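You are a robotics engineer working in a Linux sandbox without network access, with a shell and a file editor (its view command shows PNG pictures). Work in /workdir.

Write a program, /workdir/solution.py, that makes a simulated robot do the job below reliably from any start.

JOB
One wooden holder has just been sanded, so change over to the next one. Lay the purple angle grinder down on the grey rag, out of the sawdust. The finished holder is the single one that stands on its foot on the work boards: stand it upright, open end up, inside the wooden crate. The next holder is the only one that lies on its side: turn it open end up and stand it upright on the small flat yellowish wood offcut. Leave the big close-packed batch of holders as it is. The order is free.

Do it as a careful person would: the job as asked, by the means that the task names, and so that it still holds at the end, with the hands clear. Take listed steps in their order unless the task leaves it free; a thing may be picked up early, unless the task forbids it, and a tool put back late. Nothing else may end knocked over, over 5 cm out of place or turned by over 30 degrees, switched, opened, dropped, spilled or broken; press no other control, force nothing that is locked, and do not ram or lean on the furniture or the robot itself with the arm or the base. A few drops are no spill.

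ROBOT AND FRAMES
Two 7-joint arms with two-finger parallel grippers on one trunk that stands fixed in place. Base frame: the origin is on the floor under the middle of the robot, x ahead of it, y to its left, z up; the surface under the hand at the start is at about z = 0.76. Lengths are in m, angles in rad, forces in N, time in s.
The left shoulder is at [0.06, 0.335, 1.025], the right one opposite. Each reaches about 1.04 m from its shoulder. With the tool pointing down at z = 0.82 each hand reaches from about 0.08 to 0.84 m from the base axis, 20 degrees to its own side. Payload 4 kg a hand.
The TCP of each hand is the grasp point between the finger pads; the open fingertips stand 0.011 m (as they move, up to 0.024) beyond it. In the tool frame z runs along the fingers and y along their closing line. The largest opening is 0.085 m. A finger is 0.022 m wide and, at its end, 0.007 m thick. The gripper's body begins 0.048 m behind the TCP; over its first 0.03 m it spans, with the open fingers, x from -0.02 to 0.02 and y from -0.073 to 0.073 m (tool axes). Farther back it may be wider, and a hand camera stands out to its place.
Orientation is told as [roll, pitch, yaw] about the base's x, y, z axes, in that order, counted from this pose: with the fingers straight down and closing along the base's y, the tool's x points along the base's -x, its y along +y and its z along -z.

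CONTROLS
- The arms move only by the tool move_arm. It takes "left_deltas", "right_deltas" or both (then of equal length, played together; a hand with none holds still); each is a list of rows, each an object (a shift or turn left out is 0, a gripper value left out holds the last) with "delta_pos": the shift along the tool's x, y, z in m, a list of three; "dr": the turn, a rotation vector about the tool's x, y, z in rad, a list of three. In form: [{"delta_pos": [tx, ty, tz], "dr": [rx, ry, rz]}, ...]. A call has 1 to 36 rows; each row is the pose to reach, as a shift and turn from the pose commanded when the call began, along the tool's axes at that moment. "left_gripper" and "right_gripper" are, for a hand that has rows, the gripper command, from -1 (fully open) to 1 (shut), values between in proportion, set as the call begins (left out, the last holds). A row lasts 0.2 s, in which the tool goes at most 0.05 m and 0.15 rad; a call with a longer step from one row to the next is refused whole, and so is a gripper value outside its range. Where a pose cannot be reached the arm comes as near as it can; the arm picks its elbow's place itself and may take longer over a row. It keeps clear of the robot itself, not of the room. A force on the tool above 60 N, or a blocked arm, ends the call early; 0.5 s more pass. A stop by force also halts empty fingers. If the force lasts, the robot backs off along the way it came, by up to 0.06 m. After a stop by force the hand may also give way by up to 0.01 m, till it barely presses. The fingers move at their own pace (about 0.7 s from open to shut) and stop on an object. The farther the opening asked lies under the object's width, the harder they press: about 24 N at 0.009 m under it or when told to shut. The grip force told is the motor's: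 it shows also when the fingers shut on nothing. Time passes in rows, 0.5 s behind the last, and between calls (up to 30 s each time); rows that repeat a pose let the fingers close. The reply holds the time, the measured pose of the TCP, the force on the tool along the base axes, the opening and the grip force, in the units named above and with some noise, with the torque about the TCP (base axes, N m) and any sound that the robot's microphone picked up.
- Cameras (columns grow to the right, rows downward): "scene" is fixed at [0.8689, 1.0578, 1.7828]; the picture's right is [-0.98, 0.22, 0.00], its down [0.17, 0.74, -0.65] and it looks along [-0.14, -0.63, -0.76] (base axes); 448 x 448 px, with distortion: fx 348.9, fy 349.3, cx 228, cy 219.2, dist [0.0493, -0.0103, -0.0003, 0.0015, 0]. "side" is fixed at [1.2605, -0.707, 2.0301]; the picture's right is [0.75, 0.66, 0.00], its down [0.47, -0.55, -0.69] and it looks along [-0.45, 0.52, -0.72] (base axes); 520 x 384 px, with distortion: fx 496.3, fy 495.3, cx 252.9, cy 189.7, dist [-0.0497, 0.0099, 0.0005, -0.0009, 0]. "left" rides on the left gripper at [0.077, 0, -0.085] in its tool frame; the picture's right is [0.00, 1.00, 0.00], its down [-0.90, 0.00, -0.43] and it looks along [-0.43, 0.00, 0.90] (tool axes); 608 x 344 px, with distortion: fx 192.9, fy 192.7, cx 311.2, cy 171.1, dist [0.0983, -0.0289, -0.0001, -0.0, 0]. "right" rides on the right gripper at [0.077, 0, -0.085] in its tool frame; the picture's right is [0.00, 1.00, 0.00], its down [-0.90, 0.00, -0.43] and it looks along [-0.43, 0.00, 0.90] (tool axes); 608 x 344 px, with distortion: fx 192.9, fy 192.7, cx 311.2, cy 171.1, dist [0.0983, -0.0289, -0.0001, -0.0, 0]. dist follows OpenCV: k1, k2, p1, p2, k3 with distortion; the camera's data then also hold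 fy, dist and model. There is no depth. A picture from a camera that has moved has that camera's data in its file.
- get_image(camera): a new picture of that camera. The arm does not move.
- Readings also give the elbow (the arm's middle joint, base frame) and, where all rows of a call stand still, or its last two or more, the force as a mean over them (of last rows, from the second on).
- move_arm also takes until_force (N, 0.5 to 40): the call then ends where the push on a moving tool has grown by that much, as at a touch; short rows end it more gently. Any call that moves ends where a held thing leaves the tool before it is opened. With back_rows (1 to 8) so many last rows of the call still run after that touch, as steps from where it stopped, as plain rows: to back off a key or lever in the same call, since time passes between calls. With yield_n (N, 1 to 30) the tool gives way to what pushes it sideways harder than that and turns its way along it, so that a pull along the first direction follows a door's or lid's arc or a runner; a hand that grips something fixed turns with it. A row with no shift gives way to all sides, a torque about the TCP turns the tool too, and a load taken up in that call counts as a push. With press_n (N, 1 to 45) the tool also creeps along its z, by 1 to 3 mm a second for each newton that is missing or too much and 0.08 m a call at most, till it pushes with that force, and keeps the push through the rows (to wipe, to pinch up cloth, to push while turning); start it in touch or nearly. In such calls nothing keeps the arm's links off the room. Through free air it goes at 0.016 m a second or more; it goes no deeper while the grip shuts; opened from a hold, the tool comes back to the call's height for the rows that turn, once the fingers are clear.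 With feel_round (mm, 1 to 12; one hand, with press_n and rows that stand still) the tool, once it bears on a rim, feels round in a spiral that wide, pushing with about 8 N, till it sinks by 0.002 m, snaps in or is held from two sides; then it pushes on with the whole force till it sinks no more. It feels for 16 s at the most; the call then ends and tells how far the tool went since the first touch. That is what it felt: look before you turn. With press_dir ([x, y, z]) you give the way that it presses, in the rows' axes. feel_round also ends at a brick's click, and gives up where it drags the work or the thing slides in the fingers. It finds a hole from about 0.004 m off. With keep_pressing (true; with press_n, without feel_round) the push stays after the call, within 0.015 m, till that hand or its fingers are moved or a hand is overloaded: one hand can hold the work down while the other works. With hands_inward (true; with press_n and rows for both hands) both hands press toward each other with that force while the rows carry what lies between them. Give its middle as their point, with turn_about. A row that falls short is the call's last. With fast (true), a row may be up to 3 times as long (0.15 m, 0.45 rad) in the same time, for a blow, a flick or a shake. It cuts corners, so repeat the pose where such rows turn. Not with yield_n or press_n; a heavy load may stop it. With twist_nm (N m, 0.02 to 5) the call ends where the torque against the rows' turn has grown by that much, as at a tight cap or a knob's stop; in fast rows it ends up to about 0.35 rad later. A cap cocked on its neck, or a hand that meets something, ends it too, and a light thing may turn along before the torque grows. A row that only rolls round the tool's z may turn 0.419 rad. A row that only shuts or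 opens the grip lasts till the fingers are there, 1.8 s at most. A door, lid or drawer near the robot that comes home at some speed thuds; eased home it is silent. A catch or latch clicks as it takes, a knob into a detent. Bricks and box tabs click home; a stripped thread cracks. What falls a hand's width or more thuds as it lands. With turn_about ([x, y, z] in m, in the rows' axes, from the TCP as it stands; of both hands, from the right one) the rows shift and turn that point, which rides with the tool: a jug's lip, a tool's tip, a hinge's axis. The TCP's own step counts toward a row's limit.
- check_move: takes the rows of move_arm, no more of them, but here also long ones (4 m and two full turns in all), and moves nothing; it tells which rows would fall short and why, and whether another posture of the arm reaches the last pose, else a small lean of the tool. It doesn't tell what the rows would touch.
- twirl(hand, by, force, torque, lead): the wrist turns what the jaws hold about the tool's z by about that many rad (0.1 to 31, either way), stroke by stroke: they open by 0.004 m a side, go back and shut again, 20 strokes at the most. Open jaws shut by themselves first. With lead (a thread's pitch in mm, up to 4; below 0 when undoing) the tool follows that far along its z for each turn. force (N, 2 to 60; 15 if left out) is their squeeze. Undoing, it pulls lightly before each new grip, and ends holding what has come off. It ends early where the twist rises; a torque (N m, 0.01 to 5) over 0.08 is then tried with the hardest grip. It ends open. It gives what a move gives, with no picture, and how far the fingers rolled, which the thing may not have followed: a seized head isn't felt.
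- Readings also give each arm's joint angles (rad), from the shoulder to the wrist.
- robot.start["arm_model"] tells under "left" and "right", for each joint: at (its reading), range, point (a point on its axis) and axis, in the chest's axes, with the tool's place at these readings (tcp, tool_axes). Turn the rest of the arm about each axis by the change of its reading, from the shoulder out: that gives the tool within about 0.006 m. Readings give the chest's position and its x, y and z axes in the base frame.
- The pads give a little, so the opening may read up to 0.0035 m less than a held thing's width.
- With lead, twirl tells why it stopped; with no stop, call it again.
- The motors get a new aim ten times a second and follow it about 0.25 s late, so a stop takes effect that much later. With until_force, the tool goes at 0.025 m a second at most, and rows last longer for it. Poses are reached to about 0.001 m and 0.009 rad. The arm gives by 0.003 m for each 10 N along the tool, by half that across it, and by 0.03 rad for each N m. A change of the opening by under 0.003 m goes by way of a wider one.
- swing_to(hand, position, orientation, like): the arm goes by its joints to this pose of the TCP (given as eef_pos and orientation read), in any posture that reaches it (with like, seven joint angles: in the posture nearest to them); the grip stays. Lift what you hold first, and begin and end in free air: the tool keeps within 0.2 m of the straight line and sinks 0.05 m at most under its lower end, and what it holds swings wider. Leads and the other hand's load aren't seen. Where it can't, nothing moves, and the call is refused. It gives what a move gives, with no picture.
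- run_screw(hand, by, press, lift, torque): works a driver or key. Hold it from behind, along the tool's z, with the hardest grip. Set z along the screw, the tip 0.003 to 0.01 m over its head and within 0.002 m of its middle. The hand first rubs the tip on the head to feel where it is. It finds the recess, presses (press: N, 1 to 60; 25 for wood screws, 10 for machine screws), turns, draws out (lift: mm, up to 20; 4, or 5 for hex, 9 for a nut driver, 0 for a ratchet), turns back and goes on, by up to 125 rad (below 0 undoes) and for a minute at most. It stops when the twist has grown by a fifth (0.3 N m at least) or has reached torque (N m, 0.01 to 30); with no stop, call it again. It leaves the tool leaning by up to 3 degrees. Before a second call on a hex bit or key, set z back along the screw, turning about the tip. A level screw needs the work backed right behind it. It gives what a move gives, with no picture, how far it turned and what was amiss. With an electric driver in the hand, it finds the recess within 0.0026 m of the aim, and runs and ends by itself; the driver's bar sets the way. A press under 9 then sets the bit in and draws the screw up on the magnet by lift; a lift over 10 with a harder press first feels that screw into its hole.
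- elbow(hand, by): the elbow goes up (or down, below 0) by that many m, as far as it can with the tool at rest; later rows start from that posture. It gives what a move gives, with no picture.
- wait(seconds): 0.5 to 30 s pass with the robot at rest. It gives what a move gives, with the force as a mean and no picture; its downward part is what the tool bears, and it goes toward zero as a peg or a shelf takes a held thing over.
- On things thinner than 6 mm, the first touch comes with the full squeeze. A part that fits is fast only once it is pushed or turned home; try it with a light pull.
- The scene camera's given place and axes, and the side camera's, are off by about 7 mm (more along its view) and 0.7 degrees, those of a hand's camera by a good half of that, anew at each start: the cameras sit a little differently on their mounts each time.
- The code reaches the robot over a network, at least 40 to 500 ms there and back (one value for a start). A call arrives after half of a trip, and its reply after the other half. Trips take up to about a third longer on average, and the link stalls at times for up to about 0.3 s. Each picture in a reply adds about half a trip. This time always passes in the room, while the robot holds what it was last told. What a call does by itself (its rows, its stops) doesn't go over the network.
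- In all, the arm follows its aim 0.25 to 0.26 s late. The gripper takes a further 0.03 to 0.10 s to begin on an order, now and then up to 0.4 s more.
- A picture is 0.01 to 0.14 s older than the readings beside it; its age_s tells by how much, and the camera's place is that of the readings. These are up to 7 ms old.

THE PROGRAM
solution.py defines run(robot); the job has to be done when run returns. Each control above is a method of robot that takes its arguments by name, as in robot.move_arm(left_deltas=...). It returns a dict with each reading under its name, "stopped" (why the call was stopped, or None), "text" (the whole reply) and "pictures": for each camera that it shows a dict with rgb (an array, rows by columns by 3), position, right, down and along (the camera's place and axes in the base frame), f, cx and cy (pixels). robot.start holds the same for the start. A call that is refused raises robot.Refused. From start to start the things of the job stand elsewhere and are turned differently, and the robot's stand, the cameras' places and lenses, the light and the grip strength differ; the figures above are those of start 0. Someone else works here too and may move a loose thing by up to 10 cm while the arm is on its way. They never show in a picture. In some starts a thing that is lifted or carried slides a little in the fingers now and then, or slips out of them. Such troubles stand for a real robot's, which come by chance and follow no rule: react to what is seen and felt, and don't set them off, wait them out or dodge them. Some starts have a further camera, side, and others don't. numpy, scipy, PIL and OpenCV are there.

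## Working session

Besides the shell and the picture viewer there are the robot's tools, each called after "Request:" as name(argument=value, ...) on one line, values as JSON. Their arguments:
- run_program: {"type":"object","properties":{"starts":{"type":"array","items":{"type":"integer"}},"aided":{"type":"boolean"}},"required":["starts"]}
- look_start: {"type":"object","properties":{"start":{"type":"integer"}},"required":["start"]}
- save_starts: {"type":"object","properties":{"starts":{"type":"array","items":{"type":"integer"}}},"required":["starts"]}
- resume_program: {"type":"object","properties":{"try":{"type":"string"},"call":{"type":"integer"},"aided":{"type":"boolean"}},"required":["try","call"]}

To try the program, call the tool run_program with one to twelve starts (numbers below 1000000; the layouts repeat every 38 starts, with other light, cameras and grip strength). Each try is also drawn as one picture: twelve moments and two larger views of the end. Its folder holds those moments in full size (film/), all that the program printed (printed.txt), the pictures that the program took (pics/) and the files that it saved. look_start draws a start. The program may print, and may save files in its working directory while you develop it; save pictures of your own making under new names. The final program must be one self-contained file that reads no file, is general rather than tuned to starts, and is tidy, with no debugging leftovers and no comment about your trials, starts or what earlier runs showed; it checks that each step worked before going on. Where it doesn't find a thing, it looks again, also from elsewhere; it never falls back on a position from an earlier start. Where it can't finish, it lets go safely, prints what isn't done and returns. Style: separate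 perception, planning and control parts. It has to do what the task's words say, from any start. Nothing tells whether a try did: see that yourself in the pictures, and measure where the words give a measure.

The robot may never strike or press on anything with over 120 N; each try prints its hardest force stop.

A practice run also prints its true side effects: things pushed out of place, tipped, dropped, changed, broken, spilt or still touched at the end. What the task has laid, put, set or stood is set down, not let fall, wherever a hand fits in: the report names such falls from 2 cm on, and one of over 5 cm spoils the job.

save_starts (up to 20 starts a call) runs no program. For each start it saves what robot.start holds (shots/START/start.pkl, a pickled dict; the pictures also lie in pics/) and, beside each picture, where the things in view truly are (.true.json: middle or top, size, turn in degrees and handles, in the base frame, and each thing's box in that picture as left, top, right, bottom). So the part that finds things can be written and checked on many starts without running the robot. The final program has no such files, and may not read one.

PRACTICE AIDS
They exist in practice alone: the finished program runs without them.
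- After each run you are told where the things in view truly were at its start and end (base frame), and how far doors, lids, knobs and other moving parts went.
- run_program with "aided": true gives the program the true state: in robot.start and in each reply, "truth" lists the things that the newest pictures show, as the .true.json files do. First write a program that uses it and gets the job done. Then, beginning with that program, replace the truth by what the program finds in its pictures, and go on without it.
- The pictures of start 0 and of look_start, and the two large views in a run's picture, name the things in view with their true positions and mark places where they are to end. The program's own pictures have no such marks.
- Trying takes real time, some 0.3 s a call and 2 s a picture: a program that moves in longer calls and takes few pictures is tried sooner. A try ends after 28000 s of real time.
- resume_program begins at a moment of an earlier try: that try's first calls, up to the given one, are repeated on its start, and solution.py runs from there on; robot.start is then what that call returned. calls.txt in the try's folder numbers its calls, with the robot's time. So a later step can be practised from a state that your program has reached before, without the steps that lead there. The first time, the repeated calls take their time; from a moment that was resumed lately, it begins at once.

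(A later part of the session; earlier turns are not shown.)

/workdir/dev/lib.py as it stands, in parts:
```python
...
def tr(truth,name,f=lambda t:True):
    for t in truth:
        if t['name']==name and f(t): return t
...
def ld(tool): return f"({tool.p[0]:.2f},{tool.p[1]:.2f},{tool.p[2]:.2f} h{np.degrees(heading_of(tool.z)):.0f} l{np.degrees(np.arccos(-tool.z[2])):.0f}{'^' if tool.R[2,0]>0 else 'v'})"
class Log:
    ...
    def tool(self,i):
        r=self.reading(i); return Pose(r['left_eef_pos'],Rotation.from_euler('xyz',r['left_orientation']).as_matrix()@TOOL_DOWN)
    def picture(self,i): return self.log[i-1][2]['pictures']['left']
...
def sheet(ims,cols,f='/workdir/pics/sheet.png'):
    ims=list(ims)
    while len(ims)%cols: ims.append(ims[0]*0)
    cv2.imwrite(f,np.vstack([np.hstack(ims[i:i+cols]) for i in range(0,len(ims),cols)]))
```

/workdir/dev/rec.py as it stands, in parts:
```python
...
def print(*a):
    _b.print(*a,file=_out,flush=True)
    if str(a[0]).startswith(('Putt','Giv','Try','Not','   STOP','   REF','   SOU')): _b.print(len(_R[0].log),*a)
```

View /workdir/runs/012_start4/film.png

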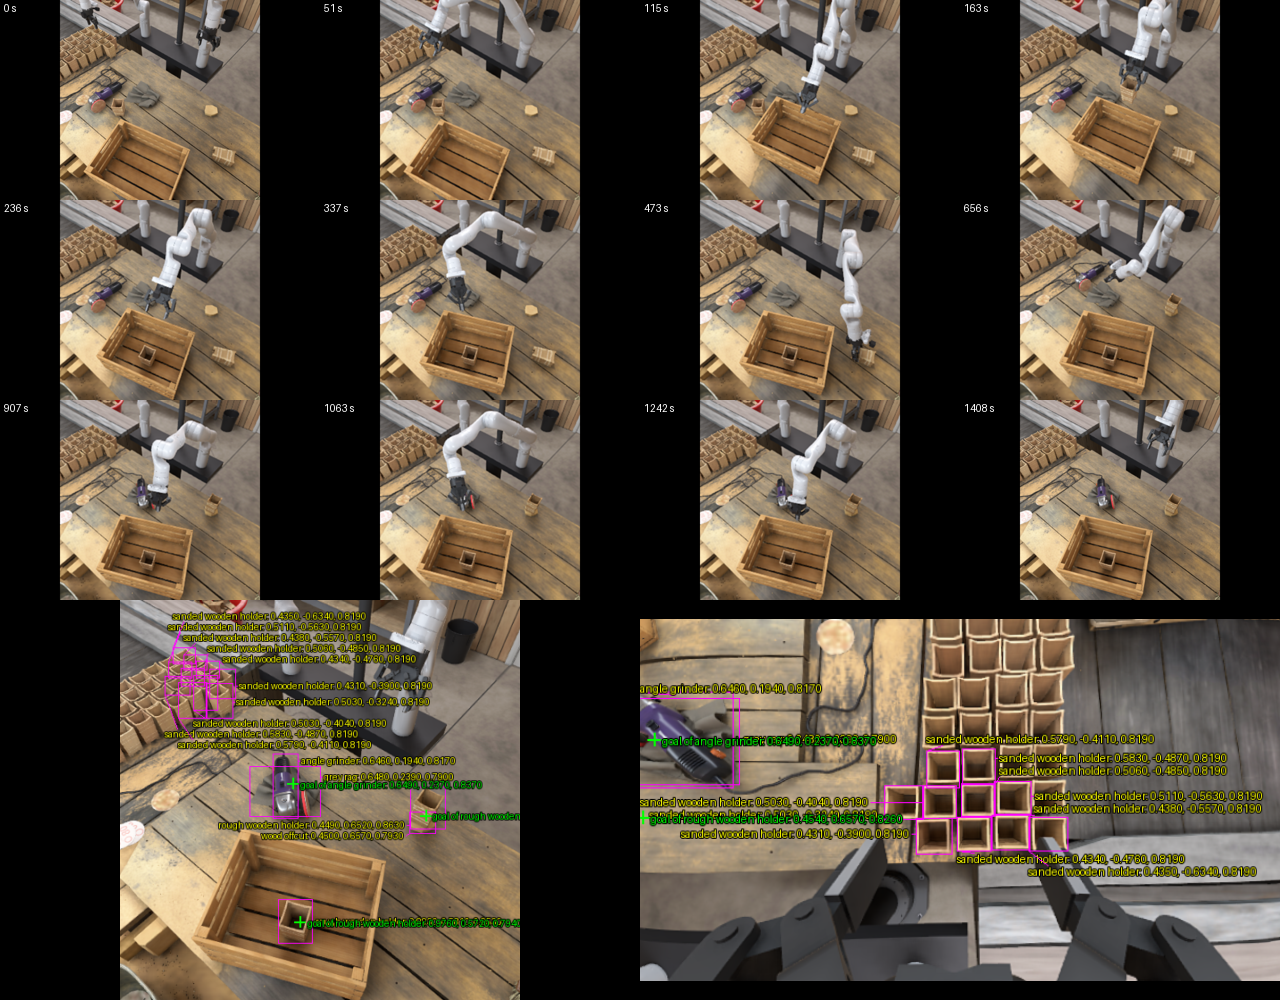

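```bash
cd /workdir && cat runs/012_start5/trace.txt; echo ------; cat runs/012_start22/trace.txt
```

```text
   3 swing (0.450,-0.460,1.200 h0 l30^)
   4 swing (0.450,0.460,1.200 h0 l30^)
  35 see crate 0.53 [0.663 0.544 0.785] err[-1, -1, -9] tilt 0/None
  35 find_rag [0.606 0.158] area 0.038
  35 see finished 0.43 [0.897 0.29  0.844] err[0, 0, 3] tilt 0/0
  35 see next 0.51 [0.636 0.821 0.817] err[0, 1, 3] tilt 87/87
  35 see offcut 0.74 [0.378 0.643 0.785] err[4, 0, -8] tilt 0/0
  35 see grinder 0.67 [ 0.762 -0.038  0.819] err[-3, -1, 3] tilt 10/97
  35 plan_holder (0.897,0.290,0.886 h39 l45^) skew 0 -> [0.682 0.542 0.856] place
  44 track 0.40 d[0, -2, 0] err[0, -2, 3] tilt 0/0
  46 feel_towards False left 1mm (0.896,0.288,0.886 h40 l45^)
  47 grasp 0.0691
  50 find 0.46 d[5, 4, -18] 3deg err[-2, 1, 2] tilt 3/4
  59 find 0.44 d[0, 0, 0] 0deg err[0, 3, 2] tilt 0/3
  60 track 0.57 d[0, 2, 0] err[-2, 1, -9] tilt 0/None
   STOP 62 move_arm stopped in row 7 (left hand): the held thing left the tool; the commanded pose is now the measured one
Trying again for the finished holder standing in the crate: the arm was stopped: stopped in row 7 (left hand): the held thing left the tool; the commanded pose is now the measured one.
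   CHECK 73 row 11 (row 11: joint 1 at its end (1 is at the shoulder); short by 0.009 m and 0.035 rad; another posture of the arm reac
  74 swing (0.488,0.558,1.287 h27 l15^)
  75 see finished 0.39 [0.707 0.568 0.829] err[1, -2, 3] tilt 87/87
  75 plan_holder (0.705,0.565,0.841 h57 l17^) skew 0 -> [0.488 0.916 0.817] rest
  81 track 0.51 d[0, 0, 0] err[1, -1, 3] tilt 87/87
  83 feel_towards False left 2mm (0.707,0.566,0.839 h57 l17^)
  84 grasp 0.0652
  87 find 0.52 d[0, 0, 1] 0deg err[0, 0, 4] tilt 87/87
   STOP 91 move_arm stopped in row 8 (left hand): the held thing left the tool; the commanded pose is now the measured one
   SOUND 91 heard thud
Trying again for the finished holder standing in the crate: the arm was stopped: stopped in row 8 (left hand): the held thing left the tool; the commanded pose is now the measured one.
 107 see finished 0.48 [0.68  0.57  0.829] err[0, -1, 3] tilt 87/87
 107 plan_holder (0.678,0.567,0.841 h52 l17^) skew 0 -> [0.488 0.916 0.817] rest
 112 track 0.50 d[1, 0, 0] err[1, -1, 3] tilt 87/87
 114 feel_towards False left 1mm (0.679,0.568,0.840 h51 l17^)
 115 grasp 0.0653
 118 find 0.54 d[0, 0, -1] 0deg err[-1, 0, 2] tilt 87/87
 128 find 0.48 d[0, 0, 0] 0deg err[-1, -1, 3] tilt 88/87
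 130 feel_towards True left 12mm (0.484,0.915,0.828 h30 l17^)
 133 track 0.48 d[0, 0, 0] err[0, -1, 3] tilt 87/87
 133 plan_holder (0.454,0.896,0.827 h31 l47v) skew 0 -> [0.662 0.546 0.856] place
 145 track 0.42 d[-9, -5, 0] err[-9, -6, 3] tilt 87/87
 147 feel_towards False left 1mm (0.445,0.889,0.826 h33 l47v)
 148 grasp 0.0691
 151 find 0.45 d[9, 6, -2] 0deg err[-1, 1, 1] tilt 87/87
 163 find 0.39 d[3, -2, 10] 4deg err[1, -2, 4] tilt 4/0
 164 track 0.55 d[1, 0, 0] err[-1, 1, -9] tilt 0/None
 169 find 0.39 d[-2, 1, 11] 0deg err[-2, 0, 15] tilt 0/4
 173 find 0.39 d[0, 0, 0] 0deg err[-1, 0, 15] tilt 1/4
 175 feel_towards True left 26mm (0.690,0.512,0.899 h-40 l44^)
Trying again for the finished holder standing in the crate: the holder did not meet its support where it should.
 186 find 0.34 d[-2, -1, 3] 2deg err[-3, -1, 18] tilt 2/3
 188 feel_towards True left 29mm (0.797,0.208,0.888 h15 l45^)
 190 feel_towards True left 103mm (0.798,0.207,0.888 h15 l45^)
 204 see finished 0.51 [0.817 0.212 0.844] err[0, -1, 3] tilt 0/0
 204 plan_holder (0.817,0.212,0.874 h16 l20^) skew 0 -> [0.663 0.546 0.856] place
 210 track 0.39 d[0, 0, 0] err[1, -1, 3] tilt 0/0
 212 feel_towards False left 1mm (0.818,0.213,0.875 h15 l20^)
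 213 grasp 0.0694
 216 find 0.56 d[0, 0, 0] 0deg err[0, 0, 3] tilt 0/0
 221 find 0.49 d[0, 0, 0] 0deg err[-3, -1, 2] tilt 0/3
 222 track 0.51 d[1, -1, 0] err[0, -1, -9] tilt 0/None
 226 find 0.50 d[0, 0, 1] 0deg err[-3, -1, 3] tilt 0/4
 228 feel_towards True left 14mm (0.664,0.544,0.888 h19 l20^)
 231 track 0.47 d[6, 1, 0] err[1, -1, 3] tilt 0/0
 231 plan_holder (0.636,0.818,0.829 h85 l14^) skew 6 -> [0.52  0.852 0.817] slide
 241 track 0.49 d[0, 0, 0] err[0, 1, 3] tilt 87/87
 243 feel_towards False left 2mm (0.638,0.818,0.830 h85 l14^)
 244 grasp 0.065
 247 feel_towards True left 15mm (0.522,0.849,0.831 h86 l14^)
 267 see next 0.54 [0.523 0.854 0.817] err[-1, 1, 3] tilt 87/87
 267 plan_holder (0.523,0.854,0.817 h110 l3^) skew 0 -> [0.456 0.852 0.817] rest
 275 track 0.42 d[1, 1, 0] err[0, 1, 3] tilt 87/87
 277 feel_towards False left 1mm (0.523,0.853,0.818 h107 l3^)
 278 grasp 0.0657
 281 find 0.53 d[0, -1, -1] 0deg err[0, 0, 2] tilt 87/87
 286 find 0.48 d[1, 0, -2] 0deg err[0, -1, 0] tilt 87/87
 288 feel_towards True left 10mm (0.455,0.853,0.818 h153 l3^)
 291 track 0.38 d[-3, 1, 0] err[-2, 0, 3] tilt 87/87
 291 plan_holder (0.427,0.868,0.819 h-30 l7^) skew 0 -> [0.378 0.643 0.866] place
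 300 track 0.43 d[1, 0, 0] err[-2, 0, 3] tilt 87/87
 302 feel_towards False left 1mm (0.427,0.867,0.819 h-29 l7^)
 303 grasp 0.0723
 306 find 0.54 d[0, 0, -27] 2deg err[0, 0, 3] tilt 89/87
Trying again for the next holder standing on the offcut: the holder cannot be put there as it is held.
 312 find 0.24 d[-28, -28, -36] 39deg err[-27, -22, -18] tilt 48/86
   STOP 314 move_arm stopped in row 6 (left hand): the held thing left the tool; the commanded pose is now the measured one
 326 see next 0.54 [0.428 0.79  0.817] err[0, -1, 3] tilt 87/87
 326 plan_holder (0.400,0.758,0.819 h49 l22^) skew 0 -> [0.378 0.643 0.866] place
 332 track 0.44 d[1, 0, 0] err[0, -2, 3] tilt 87/87
 334 feel_towards False left 1mm (0.400,0.758,0.820 h50 l22^)
 335 grasp 0.0695
 338 find 0.52 d[0, 0, -1] 1deg err[0, -2, 3] tilt 88/87
 345 find 0.59 d[1, -4, -1] 2deg err[0, 1, 1] tilt 18/18
 346 track 0.64 d[-5, 4, 0] err[-1, 4, -8] tilt 0/0
 355 find 0.50 d[1, 0, 0] 0deg err[0, 0, 1] tilt 0/1
 357 feel_towards True left 10mm (0.368,0.649,0.906 h-26 l64v)
 360 track 0.31 d[-6, 1, 0] err[-6, 3, 3] tilt 0/0
 360 plan_grinder (0.727,-0.033,0.819 h-7 l15^) -> [ 0.563 -0.012  0.819] slide
 372 track 0.63 d[-1, -2, 0] err[-4, -2, 3] tilt 10/97
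 374 feel_towards False left 2mm (0.724,-0.035,0.819 h-4 l15^)
 375 grasp 0.0632
 402 see grinder 0.60 [ 0.568 -0.013  0.819] err[-1, -3, 3] tilt 0/97
 408 find_rag [0.604 0.16 ] area 0.039
 408 plan_grinder (0.598,-0.014,0.819 h-2 l20^) -> [0.604 0.14  0.819] place
 412 track 0.53 d[-6, -3, 0] err[-7, -6, 3] tilt 0/97
 414 feel_towards False left 2mm (0.592,-0.017,0.821 h-4 l20^)
 415 grasp 0.0647
 418 feel_towards True left 16mm (0.621,0.166,0.823 h48 l20^)
 442 see grinder 0.60 [0.604 0.146 0.819] err[-1, -4, 2] tilt 30/97
 454 find_rag [0.612 0.167] area 0.027
 463 track 0.49 d[7, -2, 0] err[1, 0, 3] tilt 0/0
 466 track 0.51 d[0, 0, 0] err[1, 0, 3] tilt 0/0
------
   3 swing (0.450,-0.460,1.200 h0 l30^)
   4 swing (0.450,0.460,1.200 h0 l30^)
  37 see crate 0.53 [0.908 0.597 0.784] err[-3, -2, -10] tilt 0/None
  37 find_rag [0.655 0.16 ] area 0.038
  37 see finished 0.54 [0.927 0.226 0.843] err[-1, 0, 2] tilt 0/0
  37 see next 0.52 [0.684 0.821 0.816] err[-1, 1, 2] tilt 87/87
  37 see offcut 0.76 [0.428 0.752 0.784] err[1, -4, -9] tilt 0/0
  37 see grinder 0.70 [ 0.807 -0.038  0.818] err[-7, 0, 2] tilt 10/97
  37 plan_holder (0.927,0.226,0.885 h-33 l40^) skew 0 -> [0.926 0.556 0.855] place
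  45 track 0.53 d[0, 0, 0] err[-2, 0, 2] tilt 0/0
  47 feel_towards False left 2mm (0.924,0.228,0.885 h-33 l40^)
  48 grasp 0.0691
  51 find 0.55 d[0, 0, 0] 1deg err[-1, 1, 1] tilt 1/0
   STOP 55 move_arm stopped in row 11 (left hand): the held thing left the tool; the commanded pose is now the measured one
   SOUND 55 heard thud
Trying again for the finished holder standing in the crate: the arm was stopped: stopped in row 11 (left hand): the held thing left the tool; the commanded pose is now the measured one.
  70 see finished 0.33 [0.822 0.458 0.855] err[-61, 304, 41] tilt 0/87
  70 plan_holder (0.684,0.818,0.828 h67 l18^) skew 12 -> [0.584 0.821 0.816] slide
  79 track 0.53 d[0, 0, 0] err[-1, 1, 2] tilt 87/87
  81 feel_towards False left 1mm (0.684,0.818,0.828 h66 l18^)
  82 grasp 0.069
  85 feel_towards True left 20mm (0.583,0.819,0.837 h67 l18^)
 102 see next 0.57 [0.588 0.826 0.816] err[-3, 1, 2] tilt 87/87
 102 plan_holder (0.588,0.826,0.816 h108 l13^) skew 0 -> [0.584 0.66  0.816] rest
 109 track 0.50 d[2, 0, 0] err[-1, 1, 2] tilt 87/87
 111 feel_towards False left 1mm (0.591,0.827,0.816 h108 l13^)
 112 grasp 0.066
 115 find 0.57 d[0, -1, -1] 0deg err[0, 0, 1] tilt 87/87
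 122 find 0.41 d[-1, -1, 1] 0deg err[-1, 0, 1] tilt 87/87
 124 feel_towards True left 12mm (0.587,0.663,0.816 h44 l13^)
 127 track 0.43 d[1, 2, 0] err[0, 1, 2] tilt 87/87
 127 plan_holder (0.585,0.662,0.816 h-135 l7v) skew 0 -> [0.428 0.752 0.865] place
 131 track 0.48 d[-1, -1, 0] err[-1, 0, 2] tilt 87/87
 133 feel_towards False left 1mm (0.584,0.660,0.815 h-133 l7v)
 134 grasp 0.0695
 137 find 0.59 d[0, 0, 0] 0deg err[-1, -1, 1] tilt 87/87
 141 find 0.55 d[0, 1, -1] 1deg err[0, -1, 0] tilt 54/55
 142 track 0.72 d[-1, -1, 0] err[0, -5, -9] tilt 0/0
 151 find 0.54 d[0, 1, 0] 0deg err[0, -1, -1] tilt 1/1
 153 feel_towards True left 10mm (0.429,0.748,0.862 h93 l80^)
 156 track 0.40 d[1, -3, 0] err[0, -3, 2] tilt 0/0
 156 plan_grinder (0.772,-0.033,0.818 h-7 l20^) -> [ 0.569 -0.006  0.818] slide
 171 track 0.67 d[3, -5, 0] err[-4, -4, 2] tilt 10/97
 173 feel_towards False left 3mm (0.776,-0.041,0.815 h-1 l20^)
 174 grasp 0.063
 204 see grinder 0.61 [ 0.57  -0.011  0.818] err[-2, -4, 2] tilt 0/97
 213 find_rag [0.654 0.16 ] area 0.037
 213 plan_grinder (0.600,-0.011,0.818 h-1 l20^) -> [0.644 0.17  0.818] place
 222 track 0.49 d[-7, -3, 0] err[-10, -7, 2] tilt 0/97
 224 feel_towards False left 1mm (0.592,-0.016,0.818 h-3 l20^)
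 225 grasp 0.0644
 228 feel_towards True left 14mm (0.661,0.144,0.820 h-59 l20^)
 254 see grinder 0.61 [0.647 0.163 0.818] err[-3, 0, 1] tilt 20/98
 263 find_rag [0.65  0.159] area 0.029
 268 track 0.49 d[-1, 3, 0] err[-2, 0, 2] tilt 0/0
 275 track 0.19 d[-2, -2, 0] err[-63, 302, 41] tilt 0/87
 285 see finished 0.28 [0.788 0.456 0.828] err[-95, 302, 14] tilt 87/87
Putting off the finished holder standing in the crate: the holder cannot be gripped where it is.
 292 track 0.46 d[2, 0, 0] err[0, 0, 2] tilt 0/0
 299 track 0.22 d[6, -4, 0] err[-89, 298, 14] tilt 87/87
 313 see finished 0.21 [0.775 0.46  0.855] err[-108, 306, 41] tilt 0/87
 341 see finished 0.50 [0.882 0.153 0.816] err[-1, -1, 2] tilt 87/87
 341 plan_holder (0.869,0.198,0.824 h-59 l34^) skew 9 -> [0.83  0.183 0.816] slide
 349 track 0.45 d[-1, 2, 0] err[-2, 1, 2] tilt 87/87
 351 feel_towards False left 0mm (0.869,0.200,0.824 h-59 l34^)
 352 grasp 0.0611
 355 feel_towards True left 15mm (0.818,0.229,0.825 h-59 l34^)
 376 see finished 0.54 [0.836 0.184 0.816] err[-1, 0, 2] tilt 87/87
 376 plan_holder (0.817,0.226,0.824 h-67 l33^) skew 0 -> [0.584 0.564 0.816] rest
 390 track 0.48 d[-1, 1, 0] err[-2, 1, 2] tilt 87/87
 392 feel_towards False left 1mm (0.818,0.227,0.824 h-67 l33^)
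 393 grasp 0.061
 396 find 0.55 d[0, 0, 0] 1deg err[-1, 2, 2] tilt 88/87
   STOP 398 move_arm stopped in row 9 (left hand): the held thing left the tool; the commanded pose is now the measured one
Trying again for the finished holder standing in the crate: the arm was stopped: stopped in row 9 (left hand): the held thing left the tool; the commanded pose is now the measured one.
 423 see finished 0.54 [0.82  0.21  0.816] err[-1, -1, 2] tilt 87/87
 423 plan_holder (0.802,0.251,0.825 h-66 l23^) skew 0 -> [0.52  0.564 0.816] rest
 429 track 0.51 d[-1, 1, 0] err[-2, 0, 2] tilt 87/87
 431 feel_towards False left 1mm (0.802,0.253,0.825 h-67 l23^)
 432 grasp 0.0609
 435 find 0.58 d[0, 0, 0] 0deg err[-1, 2, 2] tilt 88/87
 445 find 0.51 d[-4, 8, -28] 3deg err[-1, 2, 2] tilt 90/87
 449 find 0.53 d[0, -1, -1] 3deg err[-1, 2, 1] tilt 84/84
 451 feel_towards True left 11mm (0.501,0.597,0.854 h-60 l23^)
 454 track 0.55 d[-1, -1, 0] err[-2, 1, 2] tilt 87/87
 454 plan_holder (0.540,0.527,0.818 h120 l47v) skew 0 -> [0.926 0.556 0.855] place
 461 track 0.44 d[0, -3, 0] err[-2, -2, 2] tilt 87/87
 463 feel_towards False left 1mm (0.541,0.524,0.819 h122 l47v)
 464 grasp 0.0702
 467 find 0.51 d[2, -3, -1] 1deg err[1, -6, 2] tilt 88/87
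 476 find 0.37 d[-2, -1, 9] 0deg err[-2, -3, 15] tilt 1/3
 477 track 0.46 d[2, 0, 0] err[-2, -2, -10] tilt 0/None
   STOP 479 move_arm stopped in row 10 (left hand): the held thing left the tool; the commanded pose is now the measured one
   SOUND 479 heard thud
Trying again for the finished holder standing in the crate: the arm was stopped: stopped in row 10 (left hand): the held thing left the tool; the commanded pose is now the measured one.
 493 see finished 0.55 [0.857 0.502 0.855] err[-2, 0, 2] tilt 0/0
 498 track 0.48 d[-1, 0, 0] err[-1, 0, 2] tilt 0/0
 503 track 0.53 d[0, 0, 0] err[-2, 0, 2] tilt 0/0
```

```bash
cd /workdir && cat dev/lib.py; cat src/30_models.py
```

```text
import sys,pickle,time,glob,os
for _f in sorted(glob.glob('/workdir/src/*.py')): exec(compile(open(_f).read(),_f,'exec'))
def tr(truth,name,f=lambda t:True):
    for t in truth:
        if t['name']==name and f(t): return t
def overlay(v,items,scale=1):
    im=cv2.resize(np.ascontiguousarray(v.rgb[...,::-1]).astype(np.uint8),None,fx=scale,fy=scale,interpolation=cv2.INTER_CUBIC)
    for W,pose in items:
        P=pose.place(W.points); s=v.pose.p-P
        vis=np.maximum((W.faces@pose.R.T*s).sum(1),(W.other_faces@pose.R.T*s).sum(1))>0
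        for q in (v.project(P[vis])+0.5)*scale-0.5: cv2.circle(im,(int(round(q[0])),int(round(q[1]))),0 if scale<2 else 1,(0,255,0),-1)
    return im
def survey(f):
    D=pickle.load(open(f,'rb'))
    V=[View(s['pic'],hand_balls(0.085)) for s in D['shots'] if s['hand']=='left']
    c=f+'.cal'
    if os.path.exists(c): p,R,z=pickle.load(open(c,'rb')); M=Pose(p,R)
    else: M,z=calibrate(V); pickle.dump((M.p,M.R,z),open(c,'wb'))
    for v in V: v.pose=v.given@M
    T=D['start']['truth']+sum((s['truth'] for s in D['shots']),[])
    return V,M,z,T,D
sys.path.insert(0,'/workdir/dev')
class FakeBench:
    def __init__(s,bare,off): s.bare,s.off=bare,off
    def margin(s,p): p=np.asarray(p)[...,:2]-s.off; return np.minimum(np.minimum(p[...,0]-0.325,1.13-p[...,0]),1.05-p[...,1])
def true_scene(s):
    import summ
    T=summ.truth(s); z=0.782
    c=tr(T,'crate'); h=tr(T,'rough wooden holder',lambda t:t['tilt']<30); l=tr(T,'rough wooden holder',lambda t:t['tilt']>30); o=tr(T,'wood offcut'); g=tr(T,'angle grinder'); r=tr(T,'grey rag')
    G=Grid((-0.15,0.15),(-0.2,0.15),0.004); rag=G.points(0)[...,:2].reshape(-1,2); O=(np.array([[.725,.086],[.695,.205],[.645,.28],[.535,.275],[.511,.043]])-[.6,.189]).astype(np.float32); rag=np.array([p for p in rag if cv2.pointPolygonTest(O,tuple(p),False)>0])+r['centre'][:2]
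    off=np.array(l['centre'][:2])-[0.635,0.82]
    bare=Grid((0.38,1.1),(0.1,0.95),0.032).points(0)[...,:2].reshape(-1,2)+off
    S=Scene(z,flat_pose(*c['top'][:2],z,deg(c['yaw'])),holder_pose('standing',*h['centre'][:2],deg(h['yaw']),z),holder_pose('lying',*l['centre'][:2],deg(110),z),flat_pose(*o['centre'][:2],z,deg(o['yaw'])),flat_pose(*g['centre'],deg(-4)),rag,FakeBench(bare,off))
    return S,pickle.load(open(f'/workdir/shots/{s}/start.pkl','rb'))
def ld(tool): return f"({tool.p[0]:.2f},{tool.p[1]:.2f},{tool.p[2]:.2f} h{np.degrees(heading_of(tool.z)):.0f} l{np.degrees(np.arccos(-tool.z[2])):.0f}{'^' if tool.R[2,0]>0 else 'v'})"
class Log:
    def __init__(self,run):
        f=f'/workdir/runs/{run}/log.pkl'; D=pickle.load(open(f,'rb')); self.start=D['start']; self.log=D['log']; self.run=run
        self.pics=[i for i,(n,k,r) in enumerate(self.log,1) if n=='get_image']
        c=f+'.cal'
        if os.path.exists(c): p,R,self.z=pickle.load(open(c,'rb')); self.M=Pose(p,R)
        else:
            self.M=Pose(); self.M,self.z=calibrate([self.view(i) for i in self.pics[:8]]); pickle.dump((self.M.p,self.M.R,self.z),open(c,'wb'))
    def reading(self,i):
        for n,k,r in self.log[:i][::-1]:
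            if isinstance(r,dict) and 'left_eef_pos' in r: return r
    def tool(self,i):
        r=self.reading(i); return Pose(r['left_eef_pos'],Rotation.from_euler('xyz',r['left_orientation']).as_matrix()@TOOL_DOWN)
    def picture(self,i): return self.log[i-1][2]['pictures']['left']
    def view(self,i,**k):
        v=View(self.picture(i),hand_balls(self.reading(i)['left_width']),**k); v.pose=v.given@self.M; return v
    def truth(self,i): return self.log[i-1][2].get('truth') or []
def sheet(ims,cols,f='/workdir/pics/sheet.png'):
    ims=list(ims)
    while len(ims)%cols: ims.append(ims[0]*0)
    cv2.imwrite(f,np.vstack([np.hstack(ims[i:i+cols]) for i in range(0,len(ims),cols)]))


# =============================================================================
# Perception: holders, crate and offcut, by fitting their lines
# =============================================================================

@dataclass
class Sighting:
    pose: Pose
    score: float


class Model:
    """The look of a thing; subclasses tell how well a view bears out each of some poses."""

    doubt = 0.0    # a weight of silent evidence, so that poses of which little is seen score low
    track_steps = (0.002, 0.002, 0.06)

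    def evidence(self, view, poses, crate):
        """For each pose: the weighted response of the model's points, and their summed weight."""
        raise NotImplementedError

    def score(self, views, poses, crate=None):
        response, weight = np.sum([self.evidence(view, poses, crate) for view in views], 0)
        return response / (weight + self.doubt)

    def climb(self, views, pose_of, start, steps, crate=None, rounds=4):
        """Climbs the score over the parameters of pose_of, with ever finer steps."""
        offsets = np.array(list(itertools.product((0, -1, 1), repeat=len(start))))
        best, steps = np.array(start, float), np.array(steps, float)
        for _ in range(rounds):
            for _ in range(4):
                trials = best + offsets * steps
                scores = self.score(views, Pose.stack([pose_of(*trial) for trial in trials]), crate)
                best = trials[np.argmax(scores)]
                if np.argmax(scores) == 0:
                    break
            steps /= 2
        return best, float(scores.max())

    def refine(self, views, pose_of, start, steps, crate=None, rounds=4):
        best, score = self.climb(views, pose_of, start, steps, crate, rounds)
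        return Sighting(pose_of(*best), score)

    def lattice(self, views, pose_of, steps, counts, crate=None):
        """Parameters so many steps to either side of zero, the best scoring first."""
        trials = np.array(list(itertools.product(*(range(-n, n + 1) for n in counts)))) * steps
        scores = np.concatenate([self.score(views, Pose.stack([pose_of(*trial) for trial in part]), crate)
                                 for part in np.array_split(trials, 1 + len(trials) // 300)])
        return trials[np.argsort(-scores)]

    def track(self, views, pose, crate=None):
        """The thing, if it still rests within a few steps of this pose."""
        def pose_of(x, y, spin):
            return pose.spun(spin).shifted((x, y, 0))

        steps = np.array(self.track_steps)
        start = self.lattice(views, pose_of, steps, (4, 4, 2), crate)[0]
        return self.refine(views, pose_of, start, steps / 2, crate, 3)


class Wireframe(Model):
    """Points on the lines of a thing. A point shows if one of its two faces is turned to the camera."""

    def __init__(self, lines, spacing):
        rows = []
        for start, end, face, other_face, groove in lines:
            start, end = np.array(start, float), np.array(end, float)
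            count = max(1, int(np.linalg.norm(end - start) / spacing))
            rows += [(start + (end - start) * (i + 0.5) / count, unit(end - start), face, other_face, groove)
                     for i in range(count)]
        self.points, self.tangents, self.faces, self.other_faces, self.groove = map(np.array, zip(*rows))
        self.doubt = 0.06 * len(self.points)

    def part(self, index):
        part = copy.copy(self)
        for name in ("points", "tangents", "faces", "other_faces", "groove"):
            setattr(part, name, getattr(self, name)[index])
        return part

    def shown(self, view, poses, crate=None):
        """For each pose and point: its place in the picture, and a weight for how well it shows."""
        points = poses.place(self.points)
        sight = (view.pose.p - points) @ poses.R
        distance = np.linalg.norm(sight, axis=-1)
        facing = np.maximum(np.sum(self.faces * sight, -1), np.sum(self.other_faces * sight, -1)) / distance
        pixels = view.project(points)
        weight = np.clip((facing - 0.1 * self.groove) / 0.15, 0, 1) * view.sees(points, pixels, crate)
        return pixels, weight * self.unhidden(sight)

    def evidence(self, view, poses, crate):
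        pixels, weight = self.shown(view, poses, crate)
        run = view.project(poses.place(self.points + 0.002 * self.tangents)) - pixels
        run /= np.linalg.norm(run, axis=-1, keepdims=True) + 1e-9
        response = np.empty_like(weight)
        for groove in set(self.groove.tolist()):
            of = self.groove == groove
            response[:, of] = line_response(sample(view.lines[groove], pixels[:, of]),
                                            -run[:, of, 1], run[:, of, 0], groove)
        return np.sum(response * weight, 1), np.sum(weight, 1)

    def unhidden(self, sight):
        """Which points the thing itself does not hide, given the lines of sight in its frame."""
        return 1.0


class CrateWireframe(Wireframe):
    track_steps = (0.002, 0.002, 0.015)


class HolderWireframe(Wireframe):
    def unhidden(self, sight):
        below_rim = HOLDER_HALF - 0.005 - self.points[:, 2]
        within = (below_rim > 0.004) & (np.abs(self.points[:, :2]).max(1) < holder_width(self.points[:, 2]) - 0.002)
        at_rim = self.points[:, :2] + sight[..., :2] * (below_rim / np.maximum(sight[..., 2], 1e-6))[..., None]
        return ~within | (np.abs(at_rim).max(-1) < HOLDER_MOUTH - HOLDER_WALL)


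def holder_lines():
    lines = []
    for quarter in range(4):
        out, across = level(quarter * np.pi / 2), level((quarter + 1) * np.pi / 2)

        def at(side, along, inset=0.0):
            return (out + side * across) * (holder_width(along) - inset) + along * UP

        lines.append((at(1, -HOLDER_HALF), at(1, HOLDER_HALF), out, across, False))
        lines += [(at(-1, along), at(1, along), out, out, True) for along in HOLDER_GROOVES]
        floor = [at(side, HOLDER_FLOOR, HOLDER_WALL) for side in (-1, 1)]
        lines += [(*floor, UP, UP, False), (floor[1], at(1, HOLDER_HALF - 0.01, HOLDER_WALL), UP, UP, False)]
        rim = [(side, HOLDER_HALF - dip) for side, dip in ((-1, 0.0), (-0.4, 0.006), (0.4, 0.006), (1, 0.0))]
        for a, b in zip(rim, rim[1:]):
            lines.append((at(*a), at(*b), out, UP, False))
            lines.append((at(*a, HOLDER_WALL), at(*b, HOLDER_WALL), UP, UP, False))
        foot = [(side, rise - HOLDER_HALF) for side, rise in
                ((-1, 0), (-0.48, 0), (-0.4, 0.008), (0.4, 0.008), (0.48, 0), (1, 0))]
        lines += [(at(*a), at(*b), out, -UP, False) for a, b in zip(foot, foot[1:])]
    return lines


def holder_hatching():
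    """Close-set lines over the holder's walls, outside and inside, and over its floor."""
    lines = []
    for quarter, along in itertools.product(range(4), np.arange(-HOLDER_HALF + 0.002, HOLDER_HALF - 0.006, 0.0023)):
        out, across = level(quarter * np.pi / 2), level((quarter + 1) * np.pi / 2)
        for inset, face in ((0.0, out), (HOLDER_WALL, -out))[:1 + (along > HOLDER_FLOOR)]:
            width = holder_width(along) - inset
            ends = [width * out + side * (width - 0.002) * across + along * UP for side in (-1, 1)]
            lines.append((*ends, face, face, False))
    for x, (z, face) in itertools.product(np.linspace(-0.022, 0.022, 15), ((HOLDER_FLOOR, UP), (-HOLDER_HALF, -UP))):
        lines.append(((x, -0.024, z), (x, 0.024, z), face, face, False))
    return lines


def crate_lines():
    lines = []
    for quarter in range(4):
        out, across = level(quarter * np.pi / 2), level((quarter + 1) * np.pi / 2)
        depth, length = CRATE_HALF[quarter % 2], CRATE_HALF[1 - quarter % 2]
        top = CRATE_HEIGHT * UP
        for reach, half in ((depth, length), (depth - CRATE_WALL, length - CRATE_WALL - CRATE_POST)):
            lines.append((reach * out - half * across + top, reach * out + half * across + top, UP, UP, False))
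        corner = depth * out + length * across
        lines.append((corner, corner + top, out, across, False))
    return lines


OFFCUT_SIDES = list(zip(OFFCUT_OUTLINE, np.roll(OFFCUT_OUTLINE, 1, 0)))
OFFCUT_WIRES = Wireframe([((*a, OFFCUT_HEIGHT), (*b, OFFCUT_HEIGHT), UP, UP, False) for a, b in OFFCUT_SIDES], 0.005)
HOLDER_WIRES = HolderWireframe(holder_lines(), 0.005)
HOLDER_SKIN = HolderWireframe(holder_hatching(), 0.003)
CRATE_WIRES = CrateWireframe(crate_lines(), 0.015)


def level_line_maps(views, grid, z, groove, crate=None, directions=18):
    """For each direction, how well the views show a level line at height z through each cell."""
    total = np.zeros((directions, len(grid.xs), len(grid.ys)), np.float32)
    count = np.zeros(total.shape[1:], np.float32)
    for view in views:
        channels, valid = view.top_down(view.channels, grid, z, crate, 2.5)
        features = line_features(blur(channels, 0.5))[groove][valid]
        for k in range(directions):
            angle = np.pi * k / directions
            total[k][valid] += line_response(features, -np.cos(angle), np.sin(angle), groove)
        count += valid
    return total / (count + 0.4)


def scan(layers, grid, yaws, keep):
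    """The best (x, y, yaw) for level lines laid over line maps: layers are (maps, [(start, end), ...])."""
    shape = (len(grid.xs), len(grid.ys))
    pad = int(0.26 / grid.step)
    layers = [(np.pad(maps, ((0, 0), (pad, pad), (pad, pad))), lines) for maps, lines in layers]
    best, best_yaw = np.zeros(shape, np.float32), np.zeros(shape)
    for yaw in yaws:
        spin = turn(yaw * UP)[:2, :2]
        total = np.zeros(shape, np.float32)
        for maps, lines in layers:
            for start, end in np.array(lines) @ spin.T:
                layer = maps[int(round(heading_of(end - start) / np.pi * len(maps))) % len(maps)]
                for share in (np.arange(10) + 0.5) / 10:
                    row, column = np.round((start + share * (end - start)) / grid.step).astype(int) + pad
                    total += layer[row:row + shape[0], column:column + shape[1]]
        best_yaw[total > best] = yaw
        best = np.maximum(best, total)
    peaks = np.argwhere(best >= cv2.dilate(best, np.ones((7, 7))))
    peaks = peaks[np.argsort(-best[tuple(peaks.T)])[:keep]]
    return [(*grid.at(row, column), best_yaw[row, column]) for row, column in peaks]


def rectangle(half_x, half_y):
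    corners = [(half_x, half_y), (-half_x, half_y), (-half_x, -half_y), (half_x, -half_y)]
    return list(zip(corners, corners[1:] + corners[:1]))


def search_grid(near, margin, step):
    return Grid(*BENCH, step) if near is None else Grid.around(near, margin, step)


def find_crate(views, ground, near=None):
    """The crate's frame, with its origin under the middle of its floor."""
    grid = search_grid(near, 0.40, 0.004)
    maps = level_line_maps(views, grid, ground + CRATE_HEIGHT, False)
    lines = rectangle(*CRATE_HALF) + rectangle(*(CRATE_HALF - CRATE_WALL))
    found = [CRATE_WIRES.refine(views, lambda x, y, yaw: flat_pose(x, y, ground, yaw), start,
                                (0.003, 0.003, 0.015))
             for start in scan([(maps, lines)], grid, deg(np.arange(0, 180, 2)), 5)]
    return max(found, key=lambda sighting: sighting.score)


def find_holders(views, ground, stance, near=None, crate=None, keep=8):
    """Candidate holders in one stance, the best first."""
    grid = search_grid(near, 0.20, 0.0025)

    def maps(height, groove):
        return level_line_maps(views, grid, ground + height, groove, crate)

    if stance == "lying":
        side = holder_width(0.0)
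        grooves = [((along, -side), (along, side)) for along in HOLDER_GROOVES]
        layers = [(maps(2 * side, True), grooves), (maps(2 * side, False), rectangle(HOLDER_HALF - 0.003, side))]
        starts = scan(layers, grid, deg(np.arange(0, 180, 7.5)), keep)
        starts += [(x, y, yaw + np.pi) for x, y, yaw in starts]
    else:
        top = HOLDER_MOUTH if stance == "standing" else HOLDER_FOOT
        lines = rectangle(top, top) + rectangle(top - HOLDER_WALL, top - HOLDER_WALL)
        starts = scan([(maps(2 * HOLDER_HALF - 0.004, False), lines)], grid, deg(np.arange(0, 90, 7.5)), keep)

    def pose_of(x, y, yaw):
        return holder_pose(stance, x, y, yaw, ground)

    found = [HOLDER_WIRES.refine(views, pose_of, start, (0.002, 0.002, 0.06), crate, 3) for start in starts]
    return sorted(found, key=lambda sighting: -sighting.score)


def find_offcut(views, ground, near=None, crate=None):
    """The offcut's frame on the boards: a seven-sided outline that is paler than what lies round it."""
    grid = search_grid(near, 0.20, 0.0025)
    top = ground + OFFCUT_HEIGHT
    maps = level_line_maps(views, grid, top, False, crate)
    found = []
    for start in scan([(maps, OFFCUT_SIDES)], grid, deg(np.arange(0, 360, 8)), 6):
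        for extra in deg((0, 90, 180, 270)):
            found.append(OFFCUT_WIRES.refine(views, lambda x, y, yaw: flat_pose(x, y, ground, yaw),
                                             np.add(start, (0, 0, extra)), (0.002, 0.002, 0.08), crate, 3))
    for sighting in found:
        sighting.score *= outline_paleness(views, sighting.pose, crate)
    return max(found, key=lambda sighting: sighting.score)


def outline_paleness(views, offcut, crate):
    """The share of the offcut's outline along which it is paler inside than outside."""
    outline = OFFCUT_WIRES.points
    paler, seen = 0.0, 1.0
    for view in views:
        inner, outer = (offcut.place(outline * (scale, scale, 1)) for scale in (0.85, 1.15))
        pixels = view.project(np.array([inner, outer]))
        weight = view.sees(outer, pixels[1], crate)
        paler += weight @ np.clip(np.subtract(*sample(view.channels, pixels)[..., 0]) / 0.06, 0, 1)
        seen += weight.sum()
    return paler / seen


class HeldHolder(Model):
    """The holder in the fingers: its lines, and its markings as learnt from a picture in which its pose is known."""

    def __init__(self, view, holder):
        pixels, weight = HOLDER_SKIN.shown(view, holder)
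        shown = np.random.default_rng(0).permutation(np.nonzero(weight > 0.9)[0])[:400]
        self.skin = HOLDER_SKIN.part(shown)
        self.markings = sample(view.markings, pixels[shown])

    def evidence(self, view, poses, crate):
        pixels, weight = self.skin.shown(view, poses)
        markings = sample(view.markings, pixels)
        likeness = np.sum(weight[..., None] * markings * self.markings, 1) / np.sqrt(
            np.sum(markings ** 2, 1) * np.sum(self.markings ** 2, 0) + 1e-6)
        lines = HOLDER_WIRES.score([view], poses) + HOLDER_WIRES.score([view.coarse], poses)
        return likeness.mean(-1) + lines, np.full(len(poses), 3.0)

    def find(self, view, tool, in_hand):
        """The holder between the pads, along which it may have slid and turned from where it sat."""
        def pose_of(x, z, pivot):
            return tool @ Pose((x, 0, z), turn([0, pivot, 0])) @ in_hand

        steps = np.array([0.004, 0.004, 0.1])
        found = [self.refine([view], pose_of, np.zeros(3), steps / 2)]
        if found[0].score < 0.48:
            found += [self.refine([view], pose_of, start, steps / 2)
                      for start in self.lattice([view], pose_of, steps, (7, 7, 6))[:4]]
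        return max(found, key=lambda sighting: sighting.score)
```

```bash
cd /workdir && cat > dev/calls.py <<'EOF'
import sys; sys.path.insert(0,'/workdir/dev')
from lib import *
L=Log(sys.argv[1]); a,b=int(sys.argv[2]),int(sys.argv[3])
for i in range(a,b+1):
    n,k,r=L.log[i-1]
    if isinstance(r,str): print(i,n,'REF',r[:100]); continue
    if n=='check_move': continue
    if n=='get_image':
        c=tr(r.get('truth') or [],'crate'); print(i,n,c and (c['top'],c['yaw'])); continue
    t=L.tool(i); print(i,n,len(k.get('left_deltas',[])),f"({t.p[0]:.3f},{t.p[1]:.3f},{t.p[2]:.3f})",ld(t)[-12:],'F',r['left_force'],'w',r['left_width'],'t',r['time_s'],(r.get('stopped') or '')[:60])
EOF
python3 dev/calls.py 012_start2 40 56; python3 dev/calls.py 012_start2 108 120; python3 dev/calls.py 012_start4 44 56;  python3 dev/calls.py 012_start4 107 122
```

```text
41 move_arm 13 (0.894,0.662,1.046) 05 h24 l45^) F [0.8, 0.9, 0.0] w 0.0 t 88.9 
43 get_image ([0.97, 0.626, 0.794], -115.0)
44 move_arm 14 (0.893,0.661,0.979) 98 h25 l45^) F [0.3, -0.5, 0.9] w 0.0 t 92.8 
45 move_arm 22 (0.884,0.665,0.979) 98 h25 l45^) F [0.4, -0.1, 0.2] w 0.0 t 94.6 stopped in row 6 (left hand): the force on the tool changed 
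46 move_arm 21 (0.795,0.703,0.990) 99 h24 l46^) F [8.8, -5.6, 11.0] w 0.0 t 99.4 
47 move_arm 4 (0.801,0.705,0.988) 99 h25 l46^) F [-1.2, -3.4, 11.1] w 0.0 t 100.7 
48 move_arm 8 (0.802,0.705,1.058) 06 h25 l45^) F [-1.0, -0.1, 0.3] w 0.0 t 102.9 
49 move_arm 5 (0.802,0.706,1.057) 06 h25 l45^) F [0.0, -0.2, -0.5] w 0.0851 t 105.2 
51 move_arm 6 (0.733,0.663,1.142) .14 h3 l45^) F [0.5, 0.4, -0.3] w 0.0851 t 107.3 
52 get_image ([0.904, 0.646, 0.794], -119.0)
54 move_arm 13 (0.793,0.513,1.097) 10 h62 l60^) F [0.2, 0.8, 0.1] w 0.0851 t 110.9 
55 elbow 0 (0.792,0.514,1.097) 10 h62 l60^) F [-1.2, 0.1, -0.3] w 0.0851 t 114.2 
108 move_arm 3 (0.744,0.736,1.047) .05 h6 l30^) F [-0.8, 0.5, 0.8] w 0.0 t 186.2 
110 get_image ([0.904, 0.646, 0.794], -119.0)
111 move_arm 14 (0.744,0.736,0.977) .98 h5 l30^) F [0.5, -0.3, 0.5] w 0.0 t 190.2 
112 move_arm 22 (0.757,0.732,0.976) .98 h5 l30^) F [-0.4, -0.4, -0.3] w 0.0 t 192.3 stopped in row 8 (left hand): the force on the tool changed 
113 move_arm 13 (0.807,0.708,0.978) .98 h6 l30^) F [-3.7, 4.0, 0.7] w 0.0 t 195.5 
114 move_arm 4 (0.794,0.708,0.976) .98 h5 l30^) F [-1.4, -0.7, 1.0] w 0.0 t 196.9 
115 move_arm 8 (0.778,0.697,1.057) .06 h5 l30^) F [0.2, 0.2, 0.0] w 0.0 t 199.1 
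116 move_arm 5 (0.778,0.697,1.056) .06 h5 l30^) F [0.2, 0.7, -0.6] w 0.085 t 201.4 
118 move_arm 6 (0.811,0.625,1.140) 14 h-2 l45^) F [0.0, 0.1, 0.0] w 0.085 t 203.3 
119 get_image ([0.952, 0.619, 0.794], -120.0)
44 get_image ([1.042, 0.579, 0.794], 105.0)
45 move_arm 14 (0.971,0.558,0.975) 98 h15 l50^) F [0.3, 0.3, -1.5] w 0.0 t 100.2 
46 move_arm 23 (0.950,0.552,0.976) 98 h15 l50^) F [0.1, 0.5, -0.5] w 0.0 t 103.0 stopped in row 11 (left hand): the force on the tool changed
47 move_arm 18 (0.864,0.530,0.986) 99 h15 l50^) F [8.9, 3.1, 6.3] w 0.0 t 107.2 
48 move_arm 18 (0.770,0.506,0.986) 99 h15 l50^) F [11.8, 2.5, 15.9] w 0.0 t 111.4 
49 move_arm 4 (0.779,0.507,0.980) 98 h15 l50^) F [-1.2, -0.8, 14.4] w 0.0 t 112.8 
50 move_arm 8 (0.779,0.507,1.046) 05 h15 l49^) F [0.6, -1.3, 0.4] w 0.0 t 115.1 
51 move_arm 5 (0.779,0.507,1.046) 05 h15 l49^) F [-0.5, 0.6, 0.9] w 0.085 t 117.5 
53 move_arm 7 (0.751,0.503,1.172) 17 h14 l30^) F [0.1, -1.1, 0.8] w 0.085 t 119.7 
54 get_image ([0.877, 0.536, 0.794], 105.0)
56 move_arm 10 (0.743,0.362,1.092) 09 h54 l45^) F [0.2, 0.5, -0.5] w 0.085 t 122.7 
107 get_image ([0.877, 0.536, 0.794], 105.0)
108 move_arm 14 (0.703,0.488,0.975) 98 h15 l15^) F [-0.4, -0.4, 0.0] w 0.0 t 191.3 
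109 move_arm 22 (0.717,0.490,0.975) 97 h15 l15^) F [-0.3, 0.3, -0.4] w 0.0 t 193.4 stopped in row 7 (left hand): the force on the tool changed 
110 move_arm 17 (0.795,0.512,0.976) 98 h14 l15^) F [-5.7, -1.9, 1.7] w 0.0 t 197.4 
111 move_arm 4 (0.783,0.510,0.976) 98 h14 l15^) F [0.6, -0.4, 0.3] w 0.0 t 198.8 
112 move_arm 8 (0.765,0.507,1.056) 06 h14 l15^) F [-0.4, 0.3, 0.9] w 0.0 t 201.0 
113 move_arm 5 (0.766,0.506,1.056) 06 h14 l15^) F [0.2, -0.1, 1.6] w 0.0853 t 203.4 
115 move_arm 8 (0.864,0.533,1.139) 14 h14 l45^) F [0.1, 0.4, 0.6] w 0.0853 t 205.8 
116 get_image ([0.956, 0.556, 0.794], 105.0)
118 move_arm 10 (0.824,0.612,1.096) 0 h-26 l60^) F [-0.7, -0.2, 0.4] w 0.0853 t 208.8 
119 get_image ([0.956, 0.556, 0.794], 105.0)
121 move_arm 13 (0.813,0.520,1.002) .00 h6 l24^) F [-3.1, 0.1, 0.9] w 0.0864 t 212.8 stopped in row 13 (left hand): the arm was blocked (hand on 
122 move_arm 5 (0.818,0.518,1.008) .01 h8 l25^) F [6.8, 0.5, 5.1] w 0.0001 t 215.9 
```

```bash
cd /workdir && cat > dev/pp.py <<'EOF'
import sys; sys.path.insert(0,'/workdir/dev')
from lib import *
ims=[]
for a in sys.argv[2:]:
    run,idx=a.split(':'); L=Log(run)
    for i in map(int,idx.split(',')):
        im=np.ascontiguousarray(L.picture(i)['rgb'][...,::-1]).astype(np.uint8); cv2.putText(im,f'{run[4:]} {i}',(4,16),0,0.55,(0,255,0),1); ims.append(im)
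sheet(ims,int(sys.argv[1]))
EOF
python3 dev/pp.py 2 012_start5:145,149,151,169 012_start22:461,465,467,476
```

```text
(no output)
```

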